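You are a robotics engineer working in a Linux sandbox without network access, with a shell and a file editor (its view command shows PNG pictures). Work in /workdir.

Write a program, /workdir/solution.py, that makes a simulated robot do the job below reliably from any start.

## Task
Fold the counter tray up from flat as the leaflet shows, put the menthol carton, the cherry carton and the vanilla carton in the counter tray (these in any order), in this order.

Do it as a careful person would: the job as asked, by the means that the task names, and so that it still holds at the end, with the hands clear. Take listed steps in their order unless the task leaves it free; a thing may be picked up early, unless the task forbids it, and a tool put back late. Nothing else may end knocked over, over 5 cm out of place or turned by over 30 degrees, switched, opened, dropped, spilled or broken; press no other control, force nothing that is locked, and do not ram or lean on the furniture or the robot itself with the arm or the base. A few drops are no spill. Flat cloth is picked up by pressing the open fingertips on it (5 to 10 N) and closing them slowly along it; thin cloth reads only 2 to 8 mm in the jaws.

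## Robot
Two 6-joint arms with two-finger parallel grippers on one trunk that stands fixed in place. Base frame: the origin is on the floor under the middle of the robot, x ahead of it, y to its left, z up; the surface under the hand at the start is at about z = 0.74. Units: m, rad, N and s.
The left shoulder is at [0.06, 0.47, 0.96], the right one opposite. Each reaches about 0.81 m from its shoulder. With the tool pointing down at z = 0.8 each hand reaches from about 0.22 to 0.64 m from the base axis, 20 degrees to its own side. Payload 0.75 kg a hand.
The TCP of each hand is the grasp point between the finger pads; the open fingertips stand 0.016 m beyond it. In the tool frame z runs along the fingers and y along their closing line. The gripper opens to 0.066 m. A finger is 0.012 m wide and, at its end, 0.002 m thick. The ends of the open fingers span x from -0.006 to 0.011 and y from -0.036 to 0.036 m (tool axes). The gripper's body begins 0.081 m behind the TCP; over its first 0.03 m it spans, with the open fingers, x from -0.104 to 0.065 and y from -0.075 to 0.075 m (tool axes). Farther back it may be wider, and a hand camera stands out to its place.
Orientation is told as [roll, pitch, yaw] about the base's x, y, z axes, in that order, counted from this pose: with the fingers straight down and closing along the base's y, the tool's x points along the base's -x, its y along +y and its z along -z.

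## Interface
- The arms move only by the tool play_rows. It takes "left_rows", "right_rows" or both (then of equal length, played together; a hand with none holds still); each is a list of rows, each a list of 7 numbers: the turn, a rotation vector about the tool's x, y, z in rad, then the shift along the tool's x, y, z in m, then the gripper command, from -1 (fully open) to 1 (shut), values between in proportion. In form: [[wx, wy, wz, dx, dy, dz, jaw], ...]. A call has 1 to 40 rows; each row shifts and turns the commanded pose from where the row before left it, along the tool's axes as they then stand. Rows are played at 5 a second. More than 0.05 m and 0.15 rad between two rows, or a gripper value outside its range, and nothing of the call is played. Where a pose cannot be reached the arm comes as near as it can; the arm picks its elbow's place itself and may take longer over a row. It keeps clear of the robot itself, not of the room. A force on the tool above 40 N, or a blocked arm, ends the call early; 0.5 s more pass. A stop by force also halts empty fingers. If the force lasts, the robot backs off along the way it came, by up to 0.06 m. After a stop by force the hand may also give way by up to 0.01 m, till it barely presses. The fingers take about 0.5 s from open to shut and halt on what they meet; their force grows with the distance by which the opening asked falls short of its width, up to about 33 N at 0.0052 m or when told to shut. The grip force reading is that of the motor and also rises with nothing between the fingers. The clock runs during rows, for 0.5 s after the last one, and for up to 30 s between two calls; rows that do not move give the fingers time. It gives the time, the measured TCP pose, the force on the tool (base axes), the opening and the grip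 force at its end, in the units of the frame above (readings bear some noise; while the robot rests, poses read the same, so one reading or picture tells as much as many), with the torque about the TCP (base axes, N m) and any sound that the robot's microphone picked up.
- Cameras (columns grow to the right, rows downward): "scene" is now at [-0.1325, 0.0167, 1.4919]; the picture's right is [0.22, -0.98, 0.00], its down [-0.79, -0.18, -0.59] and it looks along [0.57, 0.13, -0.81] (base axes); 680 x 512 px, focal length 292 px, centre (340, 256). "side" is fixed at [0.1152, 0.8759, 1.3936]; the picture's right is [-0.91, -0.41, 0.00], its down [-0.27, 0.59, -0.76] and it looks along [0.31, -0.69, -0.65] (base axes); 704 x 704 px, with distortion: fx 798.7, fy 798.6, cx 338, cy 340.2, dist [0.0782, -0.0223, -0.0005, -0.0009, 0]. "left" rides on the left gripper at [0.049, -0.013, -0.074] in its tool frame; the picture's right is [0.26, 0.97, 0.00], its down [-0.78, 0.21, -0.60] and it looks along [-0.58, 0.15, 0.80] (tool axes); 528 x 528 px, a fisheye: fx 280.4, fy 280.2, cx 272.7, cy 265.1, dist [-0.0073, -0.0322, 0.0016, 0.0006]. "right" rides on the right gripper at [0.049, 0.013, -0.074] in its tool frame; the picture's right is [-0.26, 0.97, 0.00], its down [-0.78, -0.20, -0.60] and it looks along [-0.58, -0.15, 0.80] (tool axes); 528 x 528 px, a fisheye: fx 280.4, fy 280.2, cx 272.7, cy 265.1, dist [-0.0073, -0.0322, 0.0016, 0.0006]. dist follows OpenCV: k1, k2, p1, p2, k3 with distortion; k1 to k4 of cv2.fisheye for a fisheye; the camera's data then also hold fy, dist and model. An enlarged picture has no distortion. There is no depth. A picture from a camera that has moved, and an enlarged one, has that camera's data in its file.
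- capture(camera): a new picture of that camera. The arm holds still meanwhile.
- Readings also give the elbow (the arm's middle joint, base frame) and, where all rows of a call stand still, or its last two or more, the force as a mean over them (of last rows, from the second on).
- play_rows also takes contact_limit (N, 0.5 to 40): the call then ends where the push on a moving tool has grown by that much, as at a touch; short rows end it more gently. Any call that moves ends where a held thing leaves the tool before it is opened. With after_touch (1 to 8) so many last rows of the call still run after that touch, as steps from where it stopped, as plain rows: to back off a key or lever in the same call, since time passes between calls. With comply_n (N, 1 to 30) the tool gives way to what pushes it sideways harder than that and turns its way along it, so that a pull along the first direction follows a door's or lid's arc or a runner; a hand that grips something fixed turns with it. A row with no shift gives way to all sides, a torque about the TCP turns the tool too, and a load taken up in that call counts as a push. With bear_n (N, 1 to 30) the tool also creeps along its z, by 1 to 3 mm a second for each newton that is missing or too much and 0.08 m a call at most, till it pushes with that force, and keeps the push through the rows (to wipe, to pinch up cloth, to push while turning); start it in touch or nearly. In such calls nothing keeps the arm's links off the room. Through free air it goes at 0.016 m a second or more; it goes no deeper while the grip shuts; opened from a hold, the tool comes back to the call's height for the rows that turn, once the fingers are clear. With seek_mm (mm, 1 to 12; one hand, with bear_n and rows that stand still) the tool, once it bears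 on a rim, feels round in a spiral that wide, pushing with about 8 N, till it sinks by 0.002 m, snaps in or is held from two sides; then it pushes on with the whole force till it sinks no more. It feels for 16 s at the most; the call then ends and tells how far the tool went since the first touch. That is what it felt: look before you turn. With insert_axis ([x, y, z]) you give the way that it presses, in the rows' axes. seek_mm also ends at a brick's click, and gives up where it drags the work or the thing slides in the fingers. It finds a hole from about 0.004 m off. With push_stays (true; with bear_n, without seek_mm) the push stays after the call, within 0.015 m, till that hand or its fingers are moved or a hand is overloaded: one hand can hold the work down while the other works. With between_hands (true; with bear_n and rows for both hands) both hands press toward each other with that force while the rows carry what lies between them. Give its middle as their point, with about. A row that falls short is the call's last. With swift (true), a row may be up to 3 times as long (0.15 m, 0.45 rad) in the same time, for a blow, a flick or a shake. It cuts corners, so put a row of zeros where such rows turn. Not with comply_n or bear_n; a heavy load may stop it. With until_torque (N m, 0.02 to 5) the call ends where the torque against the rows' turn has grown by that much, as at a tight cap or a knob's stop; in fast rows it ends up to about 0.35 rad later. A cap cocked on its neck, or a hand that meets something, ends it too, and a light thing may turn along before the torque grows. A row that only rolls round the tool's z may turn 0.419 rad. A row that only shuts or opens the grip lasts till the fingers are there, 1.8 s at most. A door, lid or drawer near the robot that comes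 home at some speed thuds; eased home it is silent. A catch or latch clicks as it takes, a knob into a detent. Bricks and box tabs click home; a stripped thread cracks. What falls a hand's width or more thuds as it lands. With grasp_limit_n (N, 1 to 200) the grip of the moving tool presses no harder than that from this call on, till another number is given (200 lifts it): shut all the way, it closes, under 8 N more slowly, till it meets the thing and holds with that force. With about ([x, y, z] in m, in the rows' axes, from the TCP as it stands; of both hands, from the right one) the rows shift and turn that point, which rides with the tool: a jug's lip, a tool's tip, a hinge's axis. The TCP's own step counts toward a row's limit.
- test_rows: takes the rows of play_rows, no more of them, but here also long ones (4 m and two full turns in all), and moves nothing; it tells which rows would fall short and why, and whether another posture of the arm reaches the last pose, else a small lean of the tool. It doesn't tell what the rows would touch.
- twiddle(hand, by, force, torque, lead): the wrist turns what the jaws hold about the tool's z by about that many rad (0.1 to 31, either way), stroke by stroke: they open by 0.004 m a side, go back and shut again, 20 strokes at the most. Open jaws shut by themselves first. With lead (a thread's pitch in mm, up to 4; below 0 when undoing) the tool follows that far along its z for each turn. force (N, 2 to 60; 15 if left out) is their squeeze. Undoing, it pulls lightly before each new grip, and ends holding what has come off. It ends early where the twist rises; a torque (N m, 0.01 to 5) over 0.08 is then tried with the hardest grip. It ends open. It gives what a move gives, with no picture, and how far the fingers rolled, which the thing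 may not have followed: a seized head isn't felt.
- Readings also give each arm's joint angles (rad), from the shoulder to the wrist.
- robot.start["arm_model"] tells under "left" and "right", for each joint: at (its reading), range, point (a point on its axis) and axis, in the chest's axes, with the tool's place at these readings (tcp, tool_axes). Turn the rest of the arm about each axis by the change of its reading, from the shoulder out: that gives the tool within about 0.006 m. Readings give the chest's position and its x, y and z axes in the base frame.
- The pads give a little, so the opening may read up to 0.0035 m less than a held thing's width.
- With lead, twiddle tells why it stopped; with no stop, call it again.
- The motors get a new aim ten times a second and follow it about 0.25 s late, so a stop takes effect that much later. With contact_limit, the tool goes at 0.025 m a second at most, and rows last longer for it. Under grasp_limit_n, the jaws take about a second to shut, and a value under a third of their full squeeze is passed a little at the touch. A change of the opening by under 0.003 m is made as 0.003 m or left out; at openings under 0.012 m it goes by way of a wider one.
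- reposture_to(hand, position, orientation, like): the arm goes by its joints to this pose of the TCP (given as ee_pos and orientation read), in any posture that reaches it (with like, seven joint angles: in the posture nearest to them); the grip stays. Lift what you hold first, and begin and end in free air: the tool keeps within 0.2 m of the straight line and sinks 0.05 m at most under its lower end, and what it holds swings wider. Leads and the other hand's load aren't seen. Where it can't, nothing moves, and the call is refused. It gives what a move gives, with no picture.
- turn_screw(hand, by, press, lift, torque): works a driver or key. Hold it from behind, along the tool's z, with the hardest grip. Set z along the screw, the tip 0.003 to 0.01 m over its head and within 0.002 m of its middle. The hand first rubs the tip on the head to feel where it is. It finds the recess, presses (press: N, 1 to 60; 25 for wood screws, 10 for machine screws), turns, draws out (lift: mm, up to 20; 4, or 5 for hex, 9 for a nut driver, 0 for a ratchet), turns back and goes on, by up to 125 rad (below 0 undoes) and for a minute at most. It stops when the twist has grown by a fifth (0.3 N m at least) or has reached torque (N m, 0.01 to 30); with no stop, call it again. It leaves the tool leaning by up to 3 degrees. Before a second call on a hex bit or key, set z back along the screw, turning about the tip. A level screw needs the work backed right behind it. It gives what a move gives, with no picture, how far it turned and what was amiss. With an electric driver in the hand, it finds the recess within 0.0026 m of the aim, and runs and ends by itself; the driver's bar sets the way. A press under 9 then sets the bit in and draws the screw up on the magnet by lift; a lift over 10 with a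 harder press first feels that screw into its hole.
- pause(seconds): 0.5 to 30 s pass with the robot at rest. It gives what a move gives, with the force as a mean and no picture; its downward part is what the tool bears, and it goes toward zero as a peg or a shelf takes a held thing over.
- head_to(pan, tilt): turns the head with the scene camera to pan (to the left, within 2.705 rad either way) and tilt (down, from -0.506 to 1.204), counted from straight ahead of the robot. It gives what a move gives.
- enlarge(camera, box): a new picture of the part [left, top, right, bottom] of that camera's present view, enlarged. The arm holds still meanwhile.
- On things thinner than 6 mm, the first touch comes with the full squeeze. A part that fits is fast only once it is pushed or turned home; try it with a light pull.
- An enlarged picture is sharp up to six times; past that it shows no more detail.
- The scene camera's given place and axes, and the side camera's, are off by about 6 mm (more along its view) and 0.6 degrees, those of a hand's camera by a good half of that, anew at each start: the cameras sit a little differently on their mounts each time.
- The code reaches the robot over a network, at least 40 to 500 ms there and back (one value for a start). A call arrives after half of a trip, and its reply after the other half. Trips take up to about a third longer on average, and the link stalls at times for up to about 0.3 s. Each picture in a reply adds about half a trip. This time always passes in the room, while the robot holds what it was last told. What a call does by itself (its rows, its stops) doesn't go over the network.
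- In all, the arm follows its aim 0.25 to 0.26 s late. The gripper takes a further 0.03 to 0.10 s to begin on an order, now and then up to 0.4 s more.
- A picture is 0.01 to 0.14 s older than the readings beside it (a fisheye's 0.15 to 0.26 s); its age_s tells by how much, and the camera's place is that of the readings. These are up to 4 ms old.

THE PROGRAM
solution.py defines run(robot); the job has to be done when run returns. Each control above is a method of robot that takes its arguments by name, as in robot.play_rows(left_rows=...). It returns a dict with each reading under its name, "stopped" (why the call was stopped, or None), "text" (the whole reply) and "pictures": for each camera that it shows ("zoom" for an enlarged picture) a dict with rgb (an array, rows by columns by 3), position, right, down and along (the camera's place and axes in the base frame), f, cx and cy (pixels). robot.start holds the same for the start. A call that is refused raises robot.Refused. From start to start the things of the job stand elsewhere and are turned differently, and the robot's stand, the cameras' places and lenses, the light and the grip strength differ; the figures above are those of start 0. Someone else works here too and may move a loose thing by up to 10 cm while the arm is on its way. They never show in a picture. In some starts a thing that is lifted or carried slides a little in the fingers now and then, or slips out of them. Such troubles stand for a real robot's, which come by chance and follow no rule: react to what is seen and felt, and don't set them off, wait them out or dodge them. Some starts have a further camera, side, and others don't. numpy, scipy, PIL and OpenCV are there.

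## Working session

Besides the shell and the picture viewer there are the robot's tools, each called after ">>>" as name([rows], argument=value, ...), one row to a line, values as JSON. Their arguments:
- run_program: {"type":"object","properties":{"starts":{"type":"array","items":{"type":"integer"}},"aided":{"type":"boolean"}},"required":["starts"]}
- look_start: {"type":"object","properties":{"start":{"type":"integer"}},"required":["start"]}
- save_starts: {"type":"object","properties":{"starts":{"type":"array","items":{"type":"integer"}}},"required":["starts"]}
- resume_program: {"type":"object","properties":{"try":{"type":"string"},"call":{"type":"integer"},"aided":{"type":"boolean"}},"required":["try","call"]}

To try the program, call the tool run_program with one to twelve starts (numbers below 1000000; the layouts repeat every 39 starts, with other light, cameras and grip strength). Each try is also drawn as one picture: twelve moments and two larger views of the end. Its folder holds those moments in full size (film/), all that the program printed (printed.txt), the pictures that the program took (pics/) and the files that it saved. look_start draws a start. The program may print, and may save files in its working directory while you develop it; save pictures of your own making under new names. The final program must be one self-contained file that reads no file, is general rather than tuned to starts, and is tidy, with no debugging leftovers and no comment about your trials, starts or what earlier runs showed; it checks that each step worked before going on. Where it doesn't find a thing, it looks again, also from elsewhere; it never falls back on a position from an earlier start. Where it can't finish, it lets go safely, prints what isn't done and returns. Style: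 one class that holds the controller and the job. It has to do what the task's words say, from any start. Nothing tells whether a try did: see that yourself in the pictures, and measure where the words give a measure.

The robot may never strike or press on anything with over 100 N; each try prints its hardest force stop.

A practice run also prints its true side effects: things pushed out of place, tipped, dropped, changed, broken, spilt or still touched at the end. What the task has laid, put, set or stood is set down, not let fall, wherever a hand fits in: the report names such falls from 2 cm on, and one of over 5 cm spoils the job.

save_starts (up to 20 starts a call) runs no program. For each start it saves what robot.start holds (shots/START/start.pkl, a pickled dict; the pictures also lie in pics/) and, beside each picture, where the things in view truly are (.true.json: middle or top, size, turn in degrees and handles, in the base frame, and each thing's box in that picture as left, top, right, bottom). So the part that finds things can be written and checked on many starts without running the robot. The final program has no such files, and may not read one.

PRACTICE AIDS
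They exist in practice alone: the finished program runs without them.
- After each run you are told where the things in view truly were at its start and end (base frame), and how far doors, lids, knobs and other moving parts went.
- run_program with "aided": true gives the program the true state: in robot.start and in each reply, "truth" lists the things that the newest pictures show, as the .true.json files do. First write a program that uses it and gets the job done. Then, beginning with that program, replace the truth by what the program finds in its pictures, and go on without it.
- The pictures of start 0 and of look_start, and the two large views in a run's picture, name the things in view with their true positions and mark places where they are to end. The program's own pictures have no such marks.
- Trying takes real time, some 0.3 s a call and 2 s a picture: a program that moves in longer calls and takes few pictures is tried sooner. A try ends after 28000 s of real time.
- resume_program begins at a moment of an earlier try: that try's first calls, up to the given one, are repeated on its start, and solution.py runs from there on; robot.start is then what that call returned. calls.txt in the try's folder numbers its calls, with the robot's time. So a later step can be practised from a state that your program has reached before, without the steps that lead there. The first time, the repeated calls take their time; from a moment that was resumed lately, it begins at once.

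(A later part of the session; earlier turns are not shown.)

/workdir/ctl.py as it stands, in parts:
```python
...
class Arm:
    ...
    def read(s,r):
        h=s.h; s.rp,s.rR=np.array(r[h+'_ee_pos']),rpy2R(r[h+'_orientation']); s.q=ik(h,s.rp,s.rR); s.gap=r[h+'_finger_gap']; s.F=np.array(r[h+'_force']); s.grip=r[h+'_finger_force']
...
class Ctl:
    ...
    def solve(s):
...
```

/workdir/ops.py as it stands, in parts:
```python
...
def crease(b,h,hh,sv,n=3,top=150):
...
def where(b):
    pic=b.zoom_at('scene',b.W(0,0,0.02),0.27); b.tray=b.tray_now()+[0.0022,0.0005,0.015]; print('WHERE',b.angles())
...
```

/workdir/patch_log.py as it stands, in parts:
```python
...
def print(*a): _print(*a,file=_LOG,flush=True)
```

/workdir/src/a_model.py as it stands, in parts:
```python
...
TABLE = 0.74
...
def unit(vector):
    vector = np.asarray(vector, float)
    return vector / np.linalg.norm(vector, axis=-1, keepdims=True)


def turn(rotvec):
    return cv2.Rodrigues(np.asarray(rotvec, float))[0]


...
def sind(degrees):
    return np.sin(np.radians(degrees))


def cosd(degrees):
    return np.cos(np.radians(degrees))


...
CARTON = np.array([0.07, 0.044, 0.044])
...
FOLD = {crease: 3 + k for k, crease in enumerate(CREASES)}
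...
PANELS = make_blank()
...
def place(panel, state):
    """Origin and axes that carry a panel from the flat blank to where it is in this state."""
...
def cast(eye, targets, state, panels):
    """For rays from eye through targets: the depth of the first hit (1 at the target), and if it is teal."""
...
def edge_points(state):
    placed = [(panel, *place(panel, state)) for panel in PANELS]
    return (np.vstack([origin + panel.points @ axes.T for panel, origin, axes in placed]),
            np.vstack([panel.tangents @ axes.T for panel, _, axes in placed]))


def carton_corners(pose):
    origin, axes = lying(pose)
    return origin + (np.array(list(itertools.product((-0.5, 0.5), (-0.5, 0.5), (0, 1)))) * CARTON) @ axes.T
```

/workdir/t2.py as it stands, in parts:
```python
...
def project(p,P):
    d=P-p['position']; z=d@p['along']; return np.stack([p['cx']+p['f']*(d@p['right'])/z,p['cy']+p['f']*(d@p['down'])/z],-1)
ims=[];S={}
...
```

View /workdir/v/a.png

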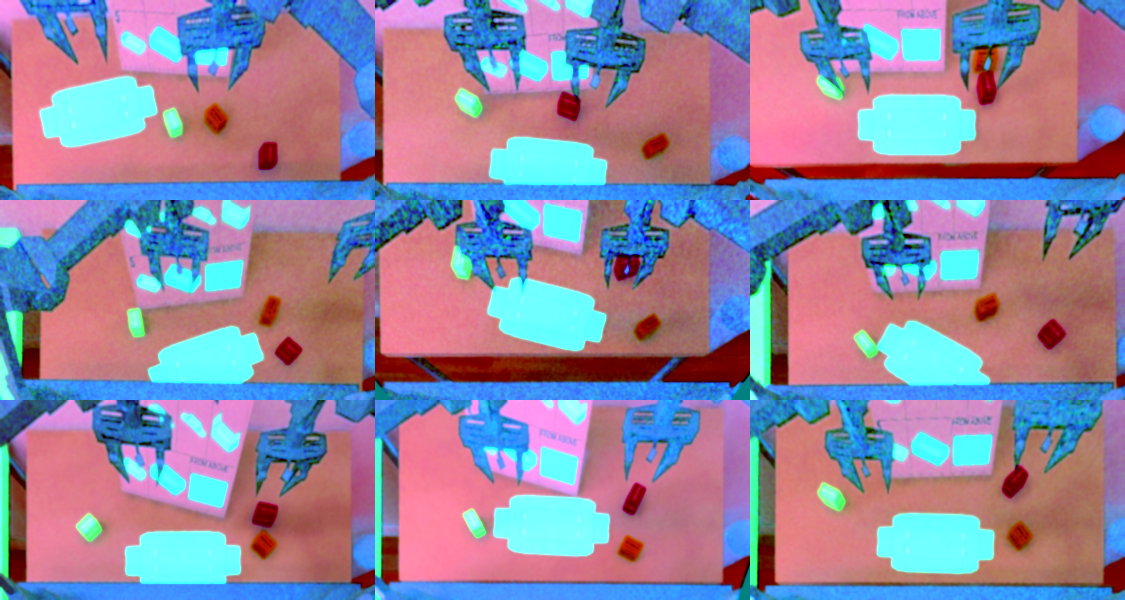

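```bash
cd /workdir; cat > src/b_vision.py <<'E'
# ---------------------------------------------------------------------------------------------
# Seeing. A camera is a pair: its position and its axes (right, down, along) as columns.

# Tests on (green - red) and (blue - green), as shares of the brightness, with the table as white.
CARTON_COLOURS = {'menthol': lambda green, blue: (green > 0.08) & (blue < -0.03),
                  'cherry': lambda green, blue: (green < -0.12) & (blue > -0.03),
                  'vanilla': lambda green, blue: (np.abs(green + 0.03) < 0.06) & (blue < -0.1)}


def camera_of(picture):
    axes = np.column_stack([picture['right'], picture['down'], picture['along']])
    return np.array(picture['position'], float), Rotation.from_matrix(axes).as_matrix()


def moved(camera, change):
    return camera[0] + change[:3], turn(change[3:6]) @ camera[1]


def project(picture, camera, points):
    seen = (points - camera[0]) @ camera[1]
    flat, depth = seen[..., :2], seen[..., 2:]
    if picture.get('model') == 'fisheye':
        radius = np.linalg.norm(flat, axis=-1, keepdims=True) + 1e-12
        angle = np.minimum(np.arctan2(radius, depth), 1.4)
        flat = flat / radius * angle * np.polyval([*picture['dist'][::-1], 1], angle ** 2)
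    else:
        flat = flat / depth
    return flat * [picture['f'], picture.get('fy', picture['f'])] + [picture['cx'], picture['cy']]


def sample(image, pixels):
    pixels = pixels.astype('f4')
    return cv2.remap(image.astype('f4'), pixels[..., 0], pixels[..., 1], cv2.INTER_LINEAR)


def table_grid(centre, half, step):
    xs, ys = (middle + np.arange(-round(h / step), round(h / step) + 1) * step for middle, h in zip(centre, half))
    return np.stack(np.meshgrid(xs, ys, [TABLE], indexing='ij'), -1)[:, :, 0]


def shadow(eye, points):
    """Where the rays from eye through points meet the table."""
    return eye + (points - eye) * (eye[2] - TABLE) / (eye[2] - points[..., 2:])


def disc(radius):
    return cv2.getStructuringElement(cv2.MORPH_ELLIPSE, (2 * radius + 1,) * 2)


def opened(mask, radius):
    return cv2.morphologyEx(mask.astype('u1'), cv2.MORPH_OPEN, disc(radius)) > 0


def grown(mask, radius):
    return cv2.dilate(mask.astype('u1'), disc(radius)) > 0


def blobs(mask, least):
    labels, _ = ndimage.label(mask)
    sizes = np.bincount(labels.ravel())[1:]
    return [labels == k + 1 for k in np.argsort(-sizes) if sizes[k] >= least]


def read_colours(picture, camera):
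    """The picture, with its colours balanced on the table top and sorted into kinds."""
    rgb = cv2.GaussianBlur(picture['rgb'].astype('f4'), (0, 0), 0.8)
    table = sample(rgb, project(picture, camera, table_grid((0.42, 0), (0.14, 0.55), 0.005))).reshape(-1, 3)
    table = table[table.sum(1) > 0.75 * np.percentile(table.sum(1), 98)]
    red, green, blue = np.moveaxis(rgb / np.maximum(np.median(table, 0), 1), 2, 0)
    total = red + green + blue + 0.05
    view = dict(picture, level=green - red, light=total / 3, green=(green - red) / total, blue=(blue - green) / total)
    view['teal'] = (view['green'] > 0.1) & (view['blue'] > -0.025)
    bare = (view['light'] > 0.45) & (np.abs(view['green']) < 0.1) & (np.abs(view['blue']) < 0.045)
    view['clear'] = ~grown(opened(~view['teal'] & ~bare, 4), 2)
    view['evidence'] = np.where(view['teal'], 1, -1) * view['clear']
    return view


def render(eye, grid, state, panels, behind=None):
    """Depth and teal of these panels along the rays to a table grid, drawn over an earlier result."""
    depth, teal = [a.copy() for a in behind or (np.full(grid.shape[:2], np.inf), np.zeros(grid.shape[:2], bool))]
    for panel in panels:
        origin, axes = place(panel, state)
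        cells = (shadow(eye, origin + panel.corners @ axes.T) - grid[0, 0])[:, :2] / (grid[1, 1] - grid[0, 0])[:2]
        low, high = np.maximum([cells.min(0) - 3, cells.max(0) + 4], 0).astype(int)
        window = np.s_[low[0]:high[0], low[1]:high[1]]
        shape = depth[window].shape
        near, colour = (a.reshape(shape) for a in cast(eye, grid[window].reshape(-1, 3), state, [panel]))
        teal[window] = np.where(near < depth[window], colour, teal[window])
        depth[window] = np.minimum(near, depth[window])
    return depth, teal


def search_tray(view, camera, state, reach, yaws):
    """The state with the tray moved to where its outline matches best within reach of where it is."""
    step = 0.003
    small = table_grid(state[:2], (0.27, 0.27), step)
    large = table_grid(state[:2], 0.27 + np.asarray(reach), step)
    evidence = sample(view['evidence'], project(view, camera, large))
    best = (-np.inf, None)
    for yaw in yaws:
        trial = np.r_[state[:2], yaw, state[3:]]
        covered = np.isfinite(render(camera[0], small, trial, PANELS)[0])
        scores = cv2.matchTemplate(evidence, (1.5 * covered - 0.5 * grown(covered, 5)).astype('f4'), cv2.TM_CCORR)
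        _, score, _, (column, row) = cv2.minMaxLoc(scores)
        if score > best[0]:
            trial[:2] += large[row, column, :2] - small[0, 0, :2]
            best = score, trial
    return best[1]


def rolled(bend):
    """How a bend of an end flap is shared by its top crease and its inner crease."""
    top = min(max(bend - 13, bend / 2), 90)
    return top, bend - top


def scan_folds(view, camera, state, parts):
    """The state with each of these parts set, in turn, to the fold that matches the picture best."""
    grid = table_grid(state[:2] + [0.03, 0], (0.24, 0.28), 0.0015)
    evidence = sample(view['evidence'], project(view, camera, grid))
    state = state.copy()
    for part in parts:
        if part[0] == 'outer':
            columns = [FOLD[name, part[1]] for name in ('outer', 'top', 'inner')]
            options = [(outer, *rolled(bend)) for outer in range(0, 96, 6) for bend in range(0, 181, 12)]
        else:
            columns = [FOLD[part]]
            options = np.arange(0, 112, 2) if part[0] == 'wall' else np.arange(-70, 124, 3)
        moving = [panel for panel in PANELS if part in panel.creases]
        rest = render(camera[0], grid, state, [panel for panel in PANELS if part not in panel.creases])
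        options, scores = [state[columns].copy(), *options], []
        for option in options:
            state[columns] = option
            scores.append(evidence[render(camera[0], grid, state, moving, rest)[1]].sum())
        state[columns] = options[np.argmax(scores)]
    return state


def step_along(image, pixels, normals, reach, least, accept):
    """Where the image falls most steeply along each normal, among the places that accept allows."""
    steps = np.arange(-reach - 4, reach + 4.1, 0.5)
    line = pixels[:, None] + steps[:, None] * normals[:, None]
    profile, steps = sample(image, line), steps[8:-8]
    fall = (profile[:, 6:-10] - profile[:, 10:-6]) * accept(line[:, 3:-13], line[:, 16:])
    peak = np.argmax(fall * (1 - 0.3 * np.abs(steps) / reach), 1)
    rows, around = np.arange(len(peak))[:, None], np.clip(peak, 2, len(steps) - 3)[:, None] + np.arange(-2, 3)
    weights = np.maximum(fall[rows, around] - 0.6 * fall[rows, around].max(1, keepdims=True), 0) + 1e-9
    offsets = (weights * steps[around]).sum(1) / weights.sum(1)
    return pixels + offsets[:, None] * normals, fall[rows[:, 0], peak] > least


def edge_normals(pixels, along, outward):
    """Unit normals of edges in a picture, from points a little along each edge and a little outside it."""
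    normals = unit(along - pixels)[:, ::-1] * [1, -1]
    return normals * np.sign(((outward - pixels) * normals).sum(1, keepdims=True))


def settle(distances, change, spread, scale):
    """Robust Gauss-Newton steps on distances(change) with a prior; gives the change and its information."""
    free = np.flatnonzero(spread)
    start = distances(change)
    slopes = np.column_stack([(distances(change + 1e-3 * spread * (np.arange(len(spread)) == k)) - start) / 1e-3
                              for k in free]) / scale
    change, step = change.copy(), np.zeros(len(free))
    for _ in range(5):
        misses = start / scale + slopes @ step
        weighted = slopes.T / (1 + misses ** 2)
        information = weighted @ slopes + np.eye(len(free))
        step -= np.linalg.solve(information, weighted @ misses + change[free] / spread[free] + step)
    change[free] += step * spread[free]
    return change, information / np.outer(spread[free], spread[free]), np.abs(misses) * scale


def fit_edges(view, camera, state, spread, reaches):
    """Refine the camera (six numbers) and the tray's state, each within its spread, on the teal edges."""
    change = np.zeros(len(spread))
    for reach in reaches:
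        lens, now = moved(camera, change), state + change[6:]
        points, tangents = edge_points(now)
        aside = unit(np.cross(tangents, points - lens[0])) * 0.0007
        (depth_a, teal_a), (depth_b, teal_b) = (cast(lens[0], points + s * aside, now, PANELS) for s in SIGNS)
        pixels = project(view, lens, points)
        hidden_by = (1 - np.minimum(depth_a, depth_b)) * np.linalg.norm(points - lens[0], axis=1)
        kept = (teal_a != teal_b) & (hidden_by < 0.003) & (sample(view['clear'], pixels[None])[0] > 0.99)
        if kept.sum() < 20:
            return SimpleNamespace(camera=camera, state=state, count=0, share=0)
        outward = points + aside * np.where(teal_a, -1, 1)[:, None]
        normals = edge_normals(*(project(view, lens, p[kept]) for p in (points, points + 1e-3 * tangents, outward)))
        targets, found = step_along(
            view['level'], pixels[kept], normals, reach, 0.05,
            lambda inner, outer: (sample(view['teal'], inner) > 0.5) & (sample(view['clear'], outer) > 0.99))

        def distances(change):
            now = project(view, moved(camera, change), edge_points(state + change[6:])[0][kept])
            return ((now - targets) * normals).sum(1)[found]

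        change, information, misses = settle(distances, change, spread, max(0.6, reach / 5))
    count = (misses < 1.3).sum()
    return SimpleNamespace(camera=moved(camera, change), state=state + change[6:], information=information,
                           count=count, share=count / kept.sum())


def fit_mount(picture, gap, mount):
    """How a hand's camera truly sits on the tool, from the outline of the open fingers in its picture."""
    edges = [((0.008, gap / 2 + 0.0021), (0.204, 0.422, -1), np.linspace(0.003, 0.028, 12), 1),
             ((0.008, gap / 2), (-1, 0, 0), np.linspace(0.002, 0.008, 5), -1),
             ((-0.0018, gap / 2), (-0.352, 0.096, -1), np.linspace(0.004, 0.05, 12), -1)]
    points, along, outward = np.array([
        (np.array([*corner, 0.01575]) + k * np.array(way) + 1e-4 * np.array([(0, 0, 0), way, out * Y])) * [1, side, 1]
        for side in SIGNS for corner, way, places, out in edges for k in places]).swapaxes(0, 1)
    light = cv2.GaussianBlur(picture['rgb'].astype('f4').max(2), (0, 0), 0.7)
    change = np.zeros(6)
    for reach in (25, 20, 12, 8, 4, 3):
        pixels = [project(picture, moved(mount, change), p) for p in (points, along, outward)]
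        normals = edge_normals(*pixels)
        targets, found = step_along(-light, pixels[0], normals, reach, 15, lambda inner, _: sample(light, inner) < 75)
        change, information, _ = settle(
            lambda change: ((project(picture, moved(mount, change), points) - targets) * normals).sum(1)[found],
            change, np.array([0.005, 0.004, 0.006, 0.004, 0.004, 0.004]), max(0.5, reach / 8))
    return change, information


def map_table(view, camera):
    """The bare part of the table top, and the two front corners of the leaflet's stand if it is seen."""
    step = 0.004
    grid = table_grid((0.55, 0), (0.4, 0.72), step)
    pixels = project(view, camera, grid)
    light, green, blue = (cv2.GaussianBlur(sample(view[k], pixels), (0, 0), 1) for k in ('light', 'green', 'blue'))
    top = (light > 0.6) & (np.abs(green) < 0.02) & (np.abs(blue) < 0.02) & (grid[..., 0] < 0.5)
    for _ in range(3):
        trend = [grid @ np.linalg.lstsq(grid[top], tint[top], rcond=None)[0] for tint in (green, blue)]
        top = (light > 0.55) & (np.abs(green - trend[0]) < 0.012) & (np.abs(blue - trend[1]) < 0.011)
        top = blobs(opened(top, 2), 1)[0]
    extent = cv2.fillConvexPoly(np.zeros(top.shape, 'u1'), cv2.convexHull(np.argwhere(top)[:, ::-1].astype('i4')), 1) > 0
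    paper = opened((light > 0.55) & (blue - trend[1] > 0.011) & (np.abs(green) < 0.06), 1) & ~grown(~extent, 4)
    corners = None
    for blob in blobs(opened(ndimage.binary_fill_holes(grown(paper, 1)), 4), 600)[:1]:
        points = grid[blob & paper]
        corners = np.array([points[np.argmin(points @ [1, side * 0.7, 0])] for side in SIGNS])
        extent &= ~grown(blob, 2)
    return SimpleNamespace(grid=grid, step=step, extent=extent, stand=corners)


def find_carton(view, camera, grid, name, allowed):
    """x, y, yaw of the carton whose outline best explains a patch of its colour, or None."""
    step = grid[1, 0, 0] - grid[0, 0, 0]
    pixels = project(view, camera, grid)
    mask = sample(CARTON_COLOURS[name](view['green'], view['blue']) & (view['light'] > 0.12), pixels) > 0.5
    mask = opened(mask, 1)
    ways = np.array([(cosd(a), sind(a), 0) for a in range(0, 360, 10)]).T
    best = (np.inf, None)
    for blob in blobs(grown(mask, round(0.004 / step)), 0.002 / step ** 2)[:6]:
        points = grid[blob & mask]
        bounds = (points @ ways).max(0) + step / 2
        middle = points.mean(0) + (camera[0] - points.mean(0)) * CARTON[2] / 2 / (camera[0][2] - TABLE)
        if not allowed(middle):
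            continue

        def misses(pose):
            return ((shadow(camera[0], carton_corners(pose)) @ ways).max(0) - bounds) / 0.002

        for yaw in range(0, 180, 30):
            fit = least_squares(misses, [*middle[:2], yaw], loss='soft_l1', x_scale=[0.001, 0.001, 2])
            if fit.cost < min(best[0], 110):
                best = fit.cost, fit.x
    return best[1]


E
cat > t3.py <<'E'
exec(open('src/a_model.py').read()); exec(open('src/b_vision.py').read())
import pickle,json,glob,time,sys
np.set_printoptions(precision=1,suppress=True,linewidth=200)
P=pickle.load(open('poses.pkl','rb')); ims=[]
for i in range(39):
    p=pickle.load(open(f'shots/{i}/start.pkl','rb'))['pictures']['scene']; t0=time.time()
    cam=camera_of(p); v=read_colours(p,cam); m=map_table(v,cam)
    st=search_tray(v,cam,np.r_[0.42,0,90,np.zeros(12)],(0.25,0.5),np.arange(0,180,4))
    f=fit_edges(v,cam,st,np.r_[np.zeros(6),.01,.01,3,np.zeros(12)],(6,4,3,2))
    T={t['name']:t for t in json.load(open(f'shots/{i}/pics/000_scene.true.json'))['things']}
    e0=(f.state[:2]-T['counter tray']['centre'][:2])*1e3
    o=f"{i} tray {e0} {(f.state[2]-T['counter tray']['yaw']+90)%180-90:.1f} {f.count} {f.share:.2f}"
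    g=table_grid((0.5,0),(0.32,0.66),0.002)
    def allowed(q):
        c=np.round((q-m.grid[0,0])[:2]/m.step).astype(int); return (0<=c).all() and (c<m.extent.shape).all() and m.extent[tuple(c)]
    for n in CARTON_COLOURS:
        c=find_carton(v,cam,g,n,allowed); t=T.get(n+' carton')
        o+=f" | {n[0]} "+('None' if c is None else 'no truth' if t is None else f"{(c[:2]-t['centre'][:2])*1e3-e0} {(c[2]-t['yaw']+90)%180-90:.0f}")
    print(o,'stand',None if m.stand is None else (m.stand[:,:2]*100).round().ravel(),f'{time.time()-t0:.1f}s')
    im=sample(p['rgb'],project(p,cam,m.grid)); im[~m.extent]*=0.5; im=im[...,::-1].astype('u1').copy()
    if m.stand is not None:
        for q in m.stand: c=((q-m.grid[0,0])[:2]/m.step).astype(int); cv2.circle(im,(int(c[1]),int(c[0])),4,(0,0,255),-1)
    ims.append(cv2.resize(im[::-1,::-1],None,fx=.6,fy=.6,interpolation=cv2.INTER_AREA))
ims+=[ims[0]*0]*3
cv2.imwrite('v/a.png',np.vstack([np.hstack(ims[k:k+7]) for k in range(0,42,7)]))
E
python3 t3.py
```

```text
0 tray [0.2 2.9] 1.3 284 0.73 | m [ 3.8 -2. ] 2 | c [ 8.7 -8.6] 2 | v [ 6.2 -1.7] 3 stand [65.  0. 67. 26.] 0.5s
1 tray [-3.8  7.4] -1.0 182 0.73 | m [6.3 3.8] 2 | c [ 1.4 -0.4] -2 | v [-1.2  0.5] -2 stand [59. -3. 58. 29.] 0.5s
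2 tray [ 6.6 10.2] -0.1 282 0.73 | m [4.1 1.5] -1 | c [-3.4 -1.3] 1 | v [-2.2 -2.6] 1 stand [ 71. -33.  66.   6.] 0.4s
3 tray [ 8.  -2.2] -0.0 289 0.74 | m [2.9 1.6] 0 | c [ 1.3 -4.9] 2 | v [ 0.6 -5.9] 0 stand [66. -7. 65. 13.] 0.4s
4 tray [15.4 -5.1] -0.1 246 0.68 | m [0.2 7.6] 0 | c [ 2.3 -4.1] 1 | v [ 2.8 -1.6] -2 stand [ 87. -13.  85.   9.] 0.5s
5 tray [21.7  0.8] -0.1 284 0.73 | m None | c [ 6.1 -4.5] 3 | v [14.5 -5.5] 7 stand [67. -2. 67. 27.] 0.5s
6 tray [11.7 -6.7] -1.0 263 0.67 | m [5.7 8.9] 1 | c [-2.2 -5.9] -3 | v [ 1.1 -7.3] 2 stand [ 64. -23.  63.   4.] 0.4s
7 tray [3.5 1.5] 0.0 279 0.71 | m [1.5 2.8] 3 | c [4.  0.2] -1 | v [ 1.5 -1.6] -3 stand [ 63. -29.  65.   6.] 0.5s
8 tray [-5.1 -0.9] 0.1 296 0.76 | m [ 0.5 -3.3] -1 | c [0.2 3.8] -1 | v [-2.8  3.1] 0 stand [ 58. -32.  60.  -2.] 0.5s
9 tray [ 8.4 -3.4] 0.2 260 0.70 | m [ 0.3 -0.5] -2 | c [ 0.8 -0.6] 3 | v [-0.1 -0.7] 3 stand [67. 27. 69. 36.] 0.5s
10 tray [-4.5 12.1] 0.6 300 0.77 | m [-1.4  2.1] 2 | c None | v None stand [ 69. -10.  66.   9.] 0.4s
11 tray [ 0.8 -1.4] -0.6 282 0.74 | m [ 0.8 -4.1] 4 | c [-3.7  2.1] -1 | v [-0.1  1.9] 1 stand [86. -7. 88. 22.] 0.5s
12 tray [5.4 3.5] -0.2 208 0.72 | m [-0.8 -0.7] 1 | c [6.4 3. ] 1 | v [6.1 0.2] 1 stand [62. 28. 63. 38.] 0.5s
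13 tray [5.1 1. ] 0.4 228 0.65 | m [-1.5  3.9] 1 | c [ 4.8 10. ] 2 | v [5.5 0.7] -0 stand [75. -2. 76. 34.] 0.5s
14 tray [-0.5 -3.6] -1.1 180 0.68 | m [ 5.5 -5. ] -3 | c [-2.5  2. ] 1 | v [-3.2 -1.7] 1 stand [ 57. -21.  52.  19.] 0.4s
15 tray [2.8 8.9] -0.5 288 0.74 | m [ 8.3 13.8] 0 | c [-5.5 -7.5] -0 | v [-2.2 -6.1] 1 stand [ 76. -10.  78.   1.] 0.4s
16 tray [5.6 6.5] -0.7 238 0.67 | m [0.8 1.1] -2 | c [-0.5  0.5] -2 | v [0.2 0.6] -2 stand [ 72. -32.  70.   6.] 0.5s
17 tray [12.  18.2] -0.2 270 0.71 | m None | c [ 3.3 -1.3] -11 | v [-1.3 -3.2] -1 stand None 0.4s
18 tray [-0.4 -2. ] 0.1 279 0.72 | m [0.7 1.1] 2 | c None | v [-0.6 -1.4] -1 stand [77. -8. 73. 10.] 0.4s
19 tray [19.4 -7.9] 0.5 283 0.73 | m None | c [ 5.  -1.9] 0 | v [ 1.1 -2.6] 1 stand [ 81. -29.  80. -11.] 0.4s
20 tray [-6.  -2.8] 0.5 182 0.68 | m [0.4 1.2] 2 | c [ 8.7 -4.6] -0 | v [ 5.7 -0.2] -0 stand [ 60. -16.  59.   5.] 0.5s
21 tray [2.2 0.3] -0.1 291 0.74 | m [2.4 5.2] -2 | c [ 4.  -4.7] -0 | v [ 5.1 -3.1] 2 stand [ 72. -23.  71.  -1.] 0.5s
22 tray [-5.6  6.5] -0.2 266 0.70 | m [2.6 0.5] 2 | c [-0.1 -1.3] 2 | v None stand [ 61. -22.  59.   2.] 0.5s
23 tray [13.6  6.3] 0.1 284 0.73 | m None | c [ 4.7 -3.6] -3 | v [ 0.3 -3.3] -1 stand [ 66. -16.  67.   4.] 0.4s
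24 tray [6.9 5.1] -0.9 213 0.72 | m [ 2.2 -0.9] -1 | c None | v None stand None 0.4s
25 tray [34.2 -8.9] -0.0 209 0.54 | m [-0.8  9.4] 2 | c [-7.7 -4.5] 1 | v [  7.3 -15.7] -5 stand [ 77. -18.  77.  17.] 0.5s
26 tray [-0.7 -5.2] -0.5 222 0.70 | m [ 3.7 -0.4] 3 | c [-0.6  0.6] 1 | v [2.5 0.2] -1 stand [ 48. -14.  59.  26.] 0.5s
27 tray [0.8 0.3] 0.6 207 0.66 | m [3.7 0.8] 0 | c [0.5 0.4] 1 | v [0.5 2.3] -0 stand [ 63. -14.  57.  27.] 0.5s
28 tray [ 5.  10.6] -0.5 289 0.74 | m [8.1 3.5] 2 | c [-2.3 -6.1] 1 | v [-1.5 -4.3] -3 stand [ 66. -25.  67.  14.] 0.4s
29 tray [-5.6 -0.5] 0.9 286 0.74 | m [-3.1  3.2] -1 | c [2.6 0.6] 1 | v [ 4.9 -1.5] 1 stand [60. -2. 63. 19.] 0.4s
30 tray [22.2 -0.9] 0.2 276 0.71 | m [5.9 8.6] -5 | c None | v [-4.6 -2.4] -1 stand [ 69. -20.  74.  14.] 0.4s
31 tray [-12.4   1.5] 0.3 212 0.72 | m [ 5.7 -3.1] 0 | c [-4.5  3.5] -2 | v [0.3 1.4] 1 stand [ 77. -17.  76.  -2.] 0.4s
32 tray [-1.6  3.6] -0.1 293 0.75 | m [3.3 0.3] -0 | c [-4.1  1.1] -1 | v [-3.4  0.9] -0 stand [56. -5. 63. 16.] 0.4s
33 tray [-6.3 -4. ] 0.3 286 0.73 | m [3.4 3.3] 1 | c [ 3.4 -3. ] 0 | v [-0.3 -2.8] 0 stand [ 65. -21.  64.  18.] 0.4s
34 tray [1.7 0.4] 0.4 245 0.65 | m [4.4 9.3] 2 | c [ 5. -4.] 2 | v [ 7.  -1.4] -0 stand [ 80. -10.  81.   9.] 0.4s
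35 tray [-0.4 10. ] 0.8 283 0.73 | m [-0.5  1.1] 2 | c [ 3.4 -0.6] 1 | v [ 5.  -2.9] -1 stand [64. -6. 65. 12.] 0.4s
36 tray [  1.8 -18.7] 0.8 289 0.74 | m [-2.1  2.3] 1 | c [ 5.8 -7.4] 1 | v [ 1.4 -7.9] -1 stand [ 58. -27.  62.  12.] 0.4s
37 tray [4.2 4. ] 0.2 199 0.70 | m [-1.5  4.8] -2 | c [ 4.  -1.6] 2 | v [ 3.3 -2.5] -1 stand [ 77. -22.  79.  -7.] 0.4s
38 tray [-15.5  -3.8] 0.9 222 0.58 | m [-6.1 -2.1] -2 | c [-1.4  5.2] -1 | v [0.7 1.3] 1 stand [80. -9. 79.  6.] 0.4s
```

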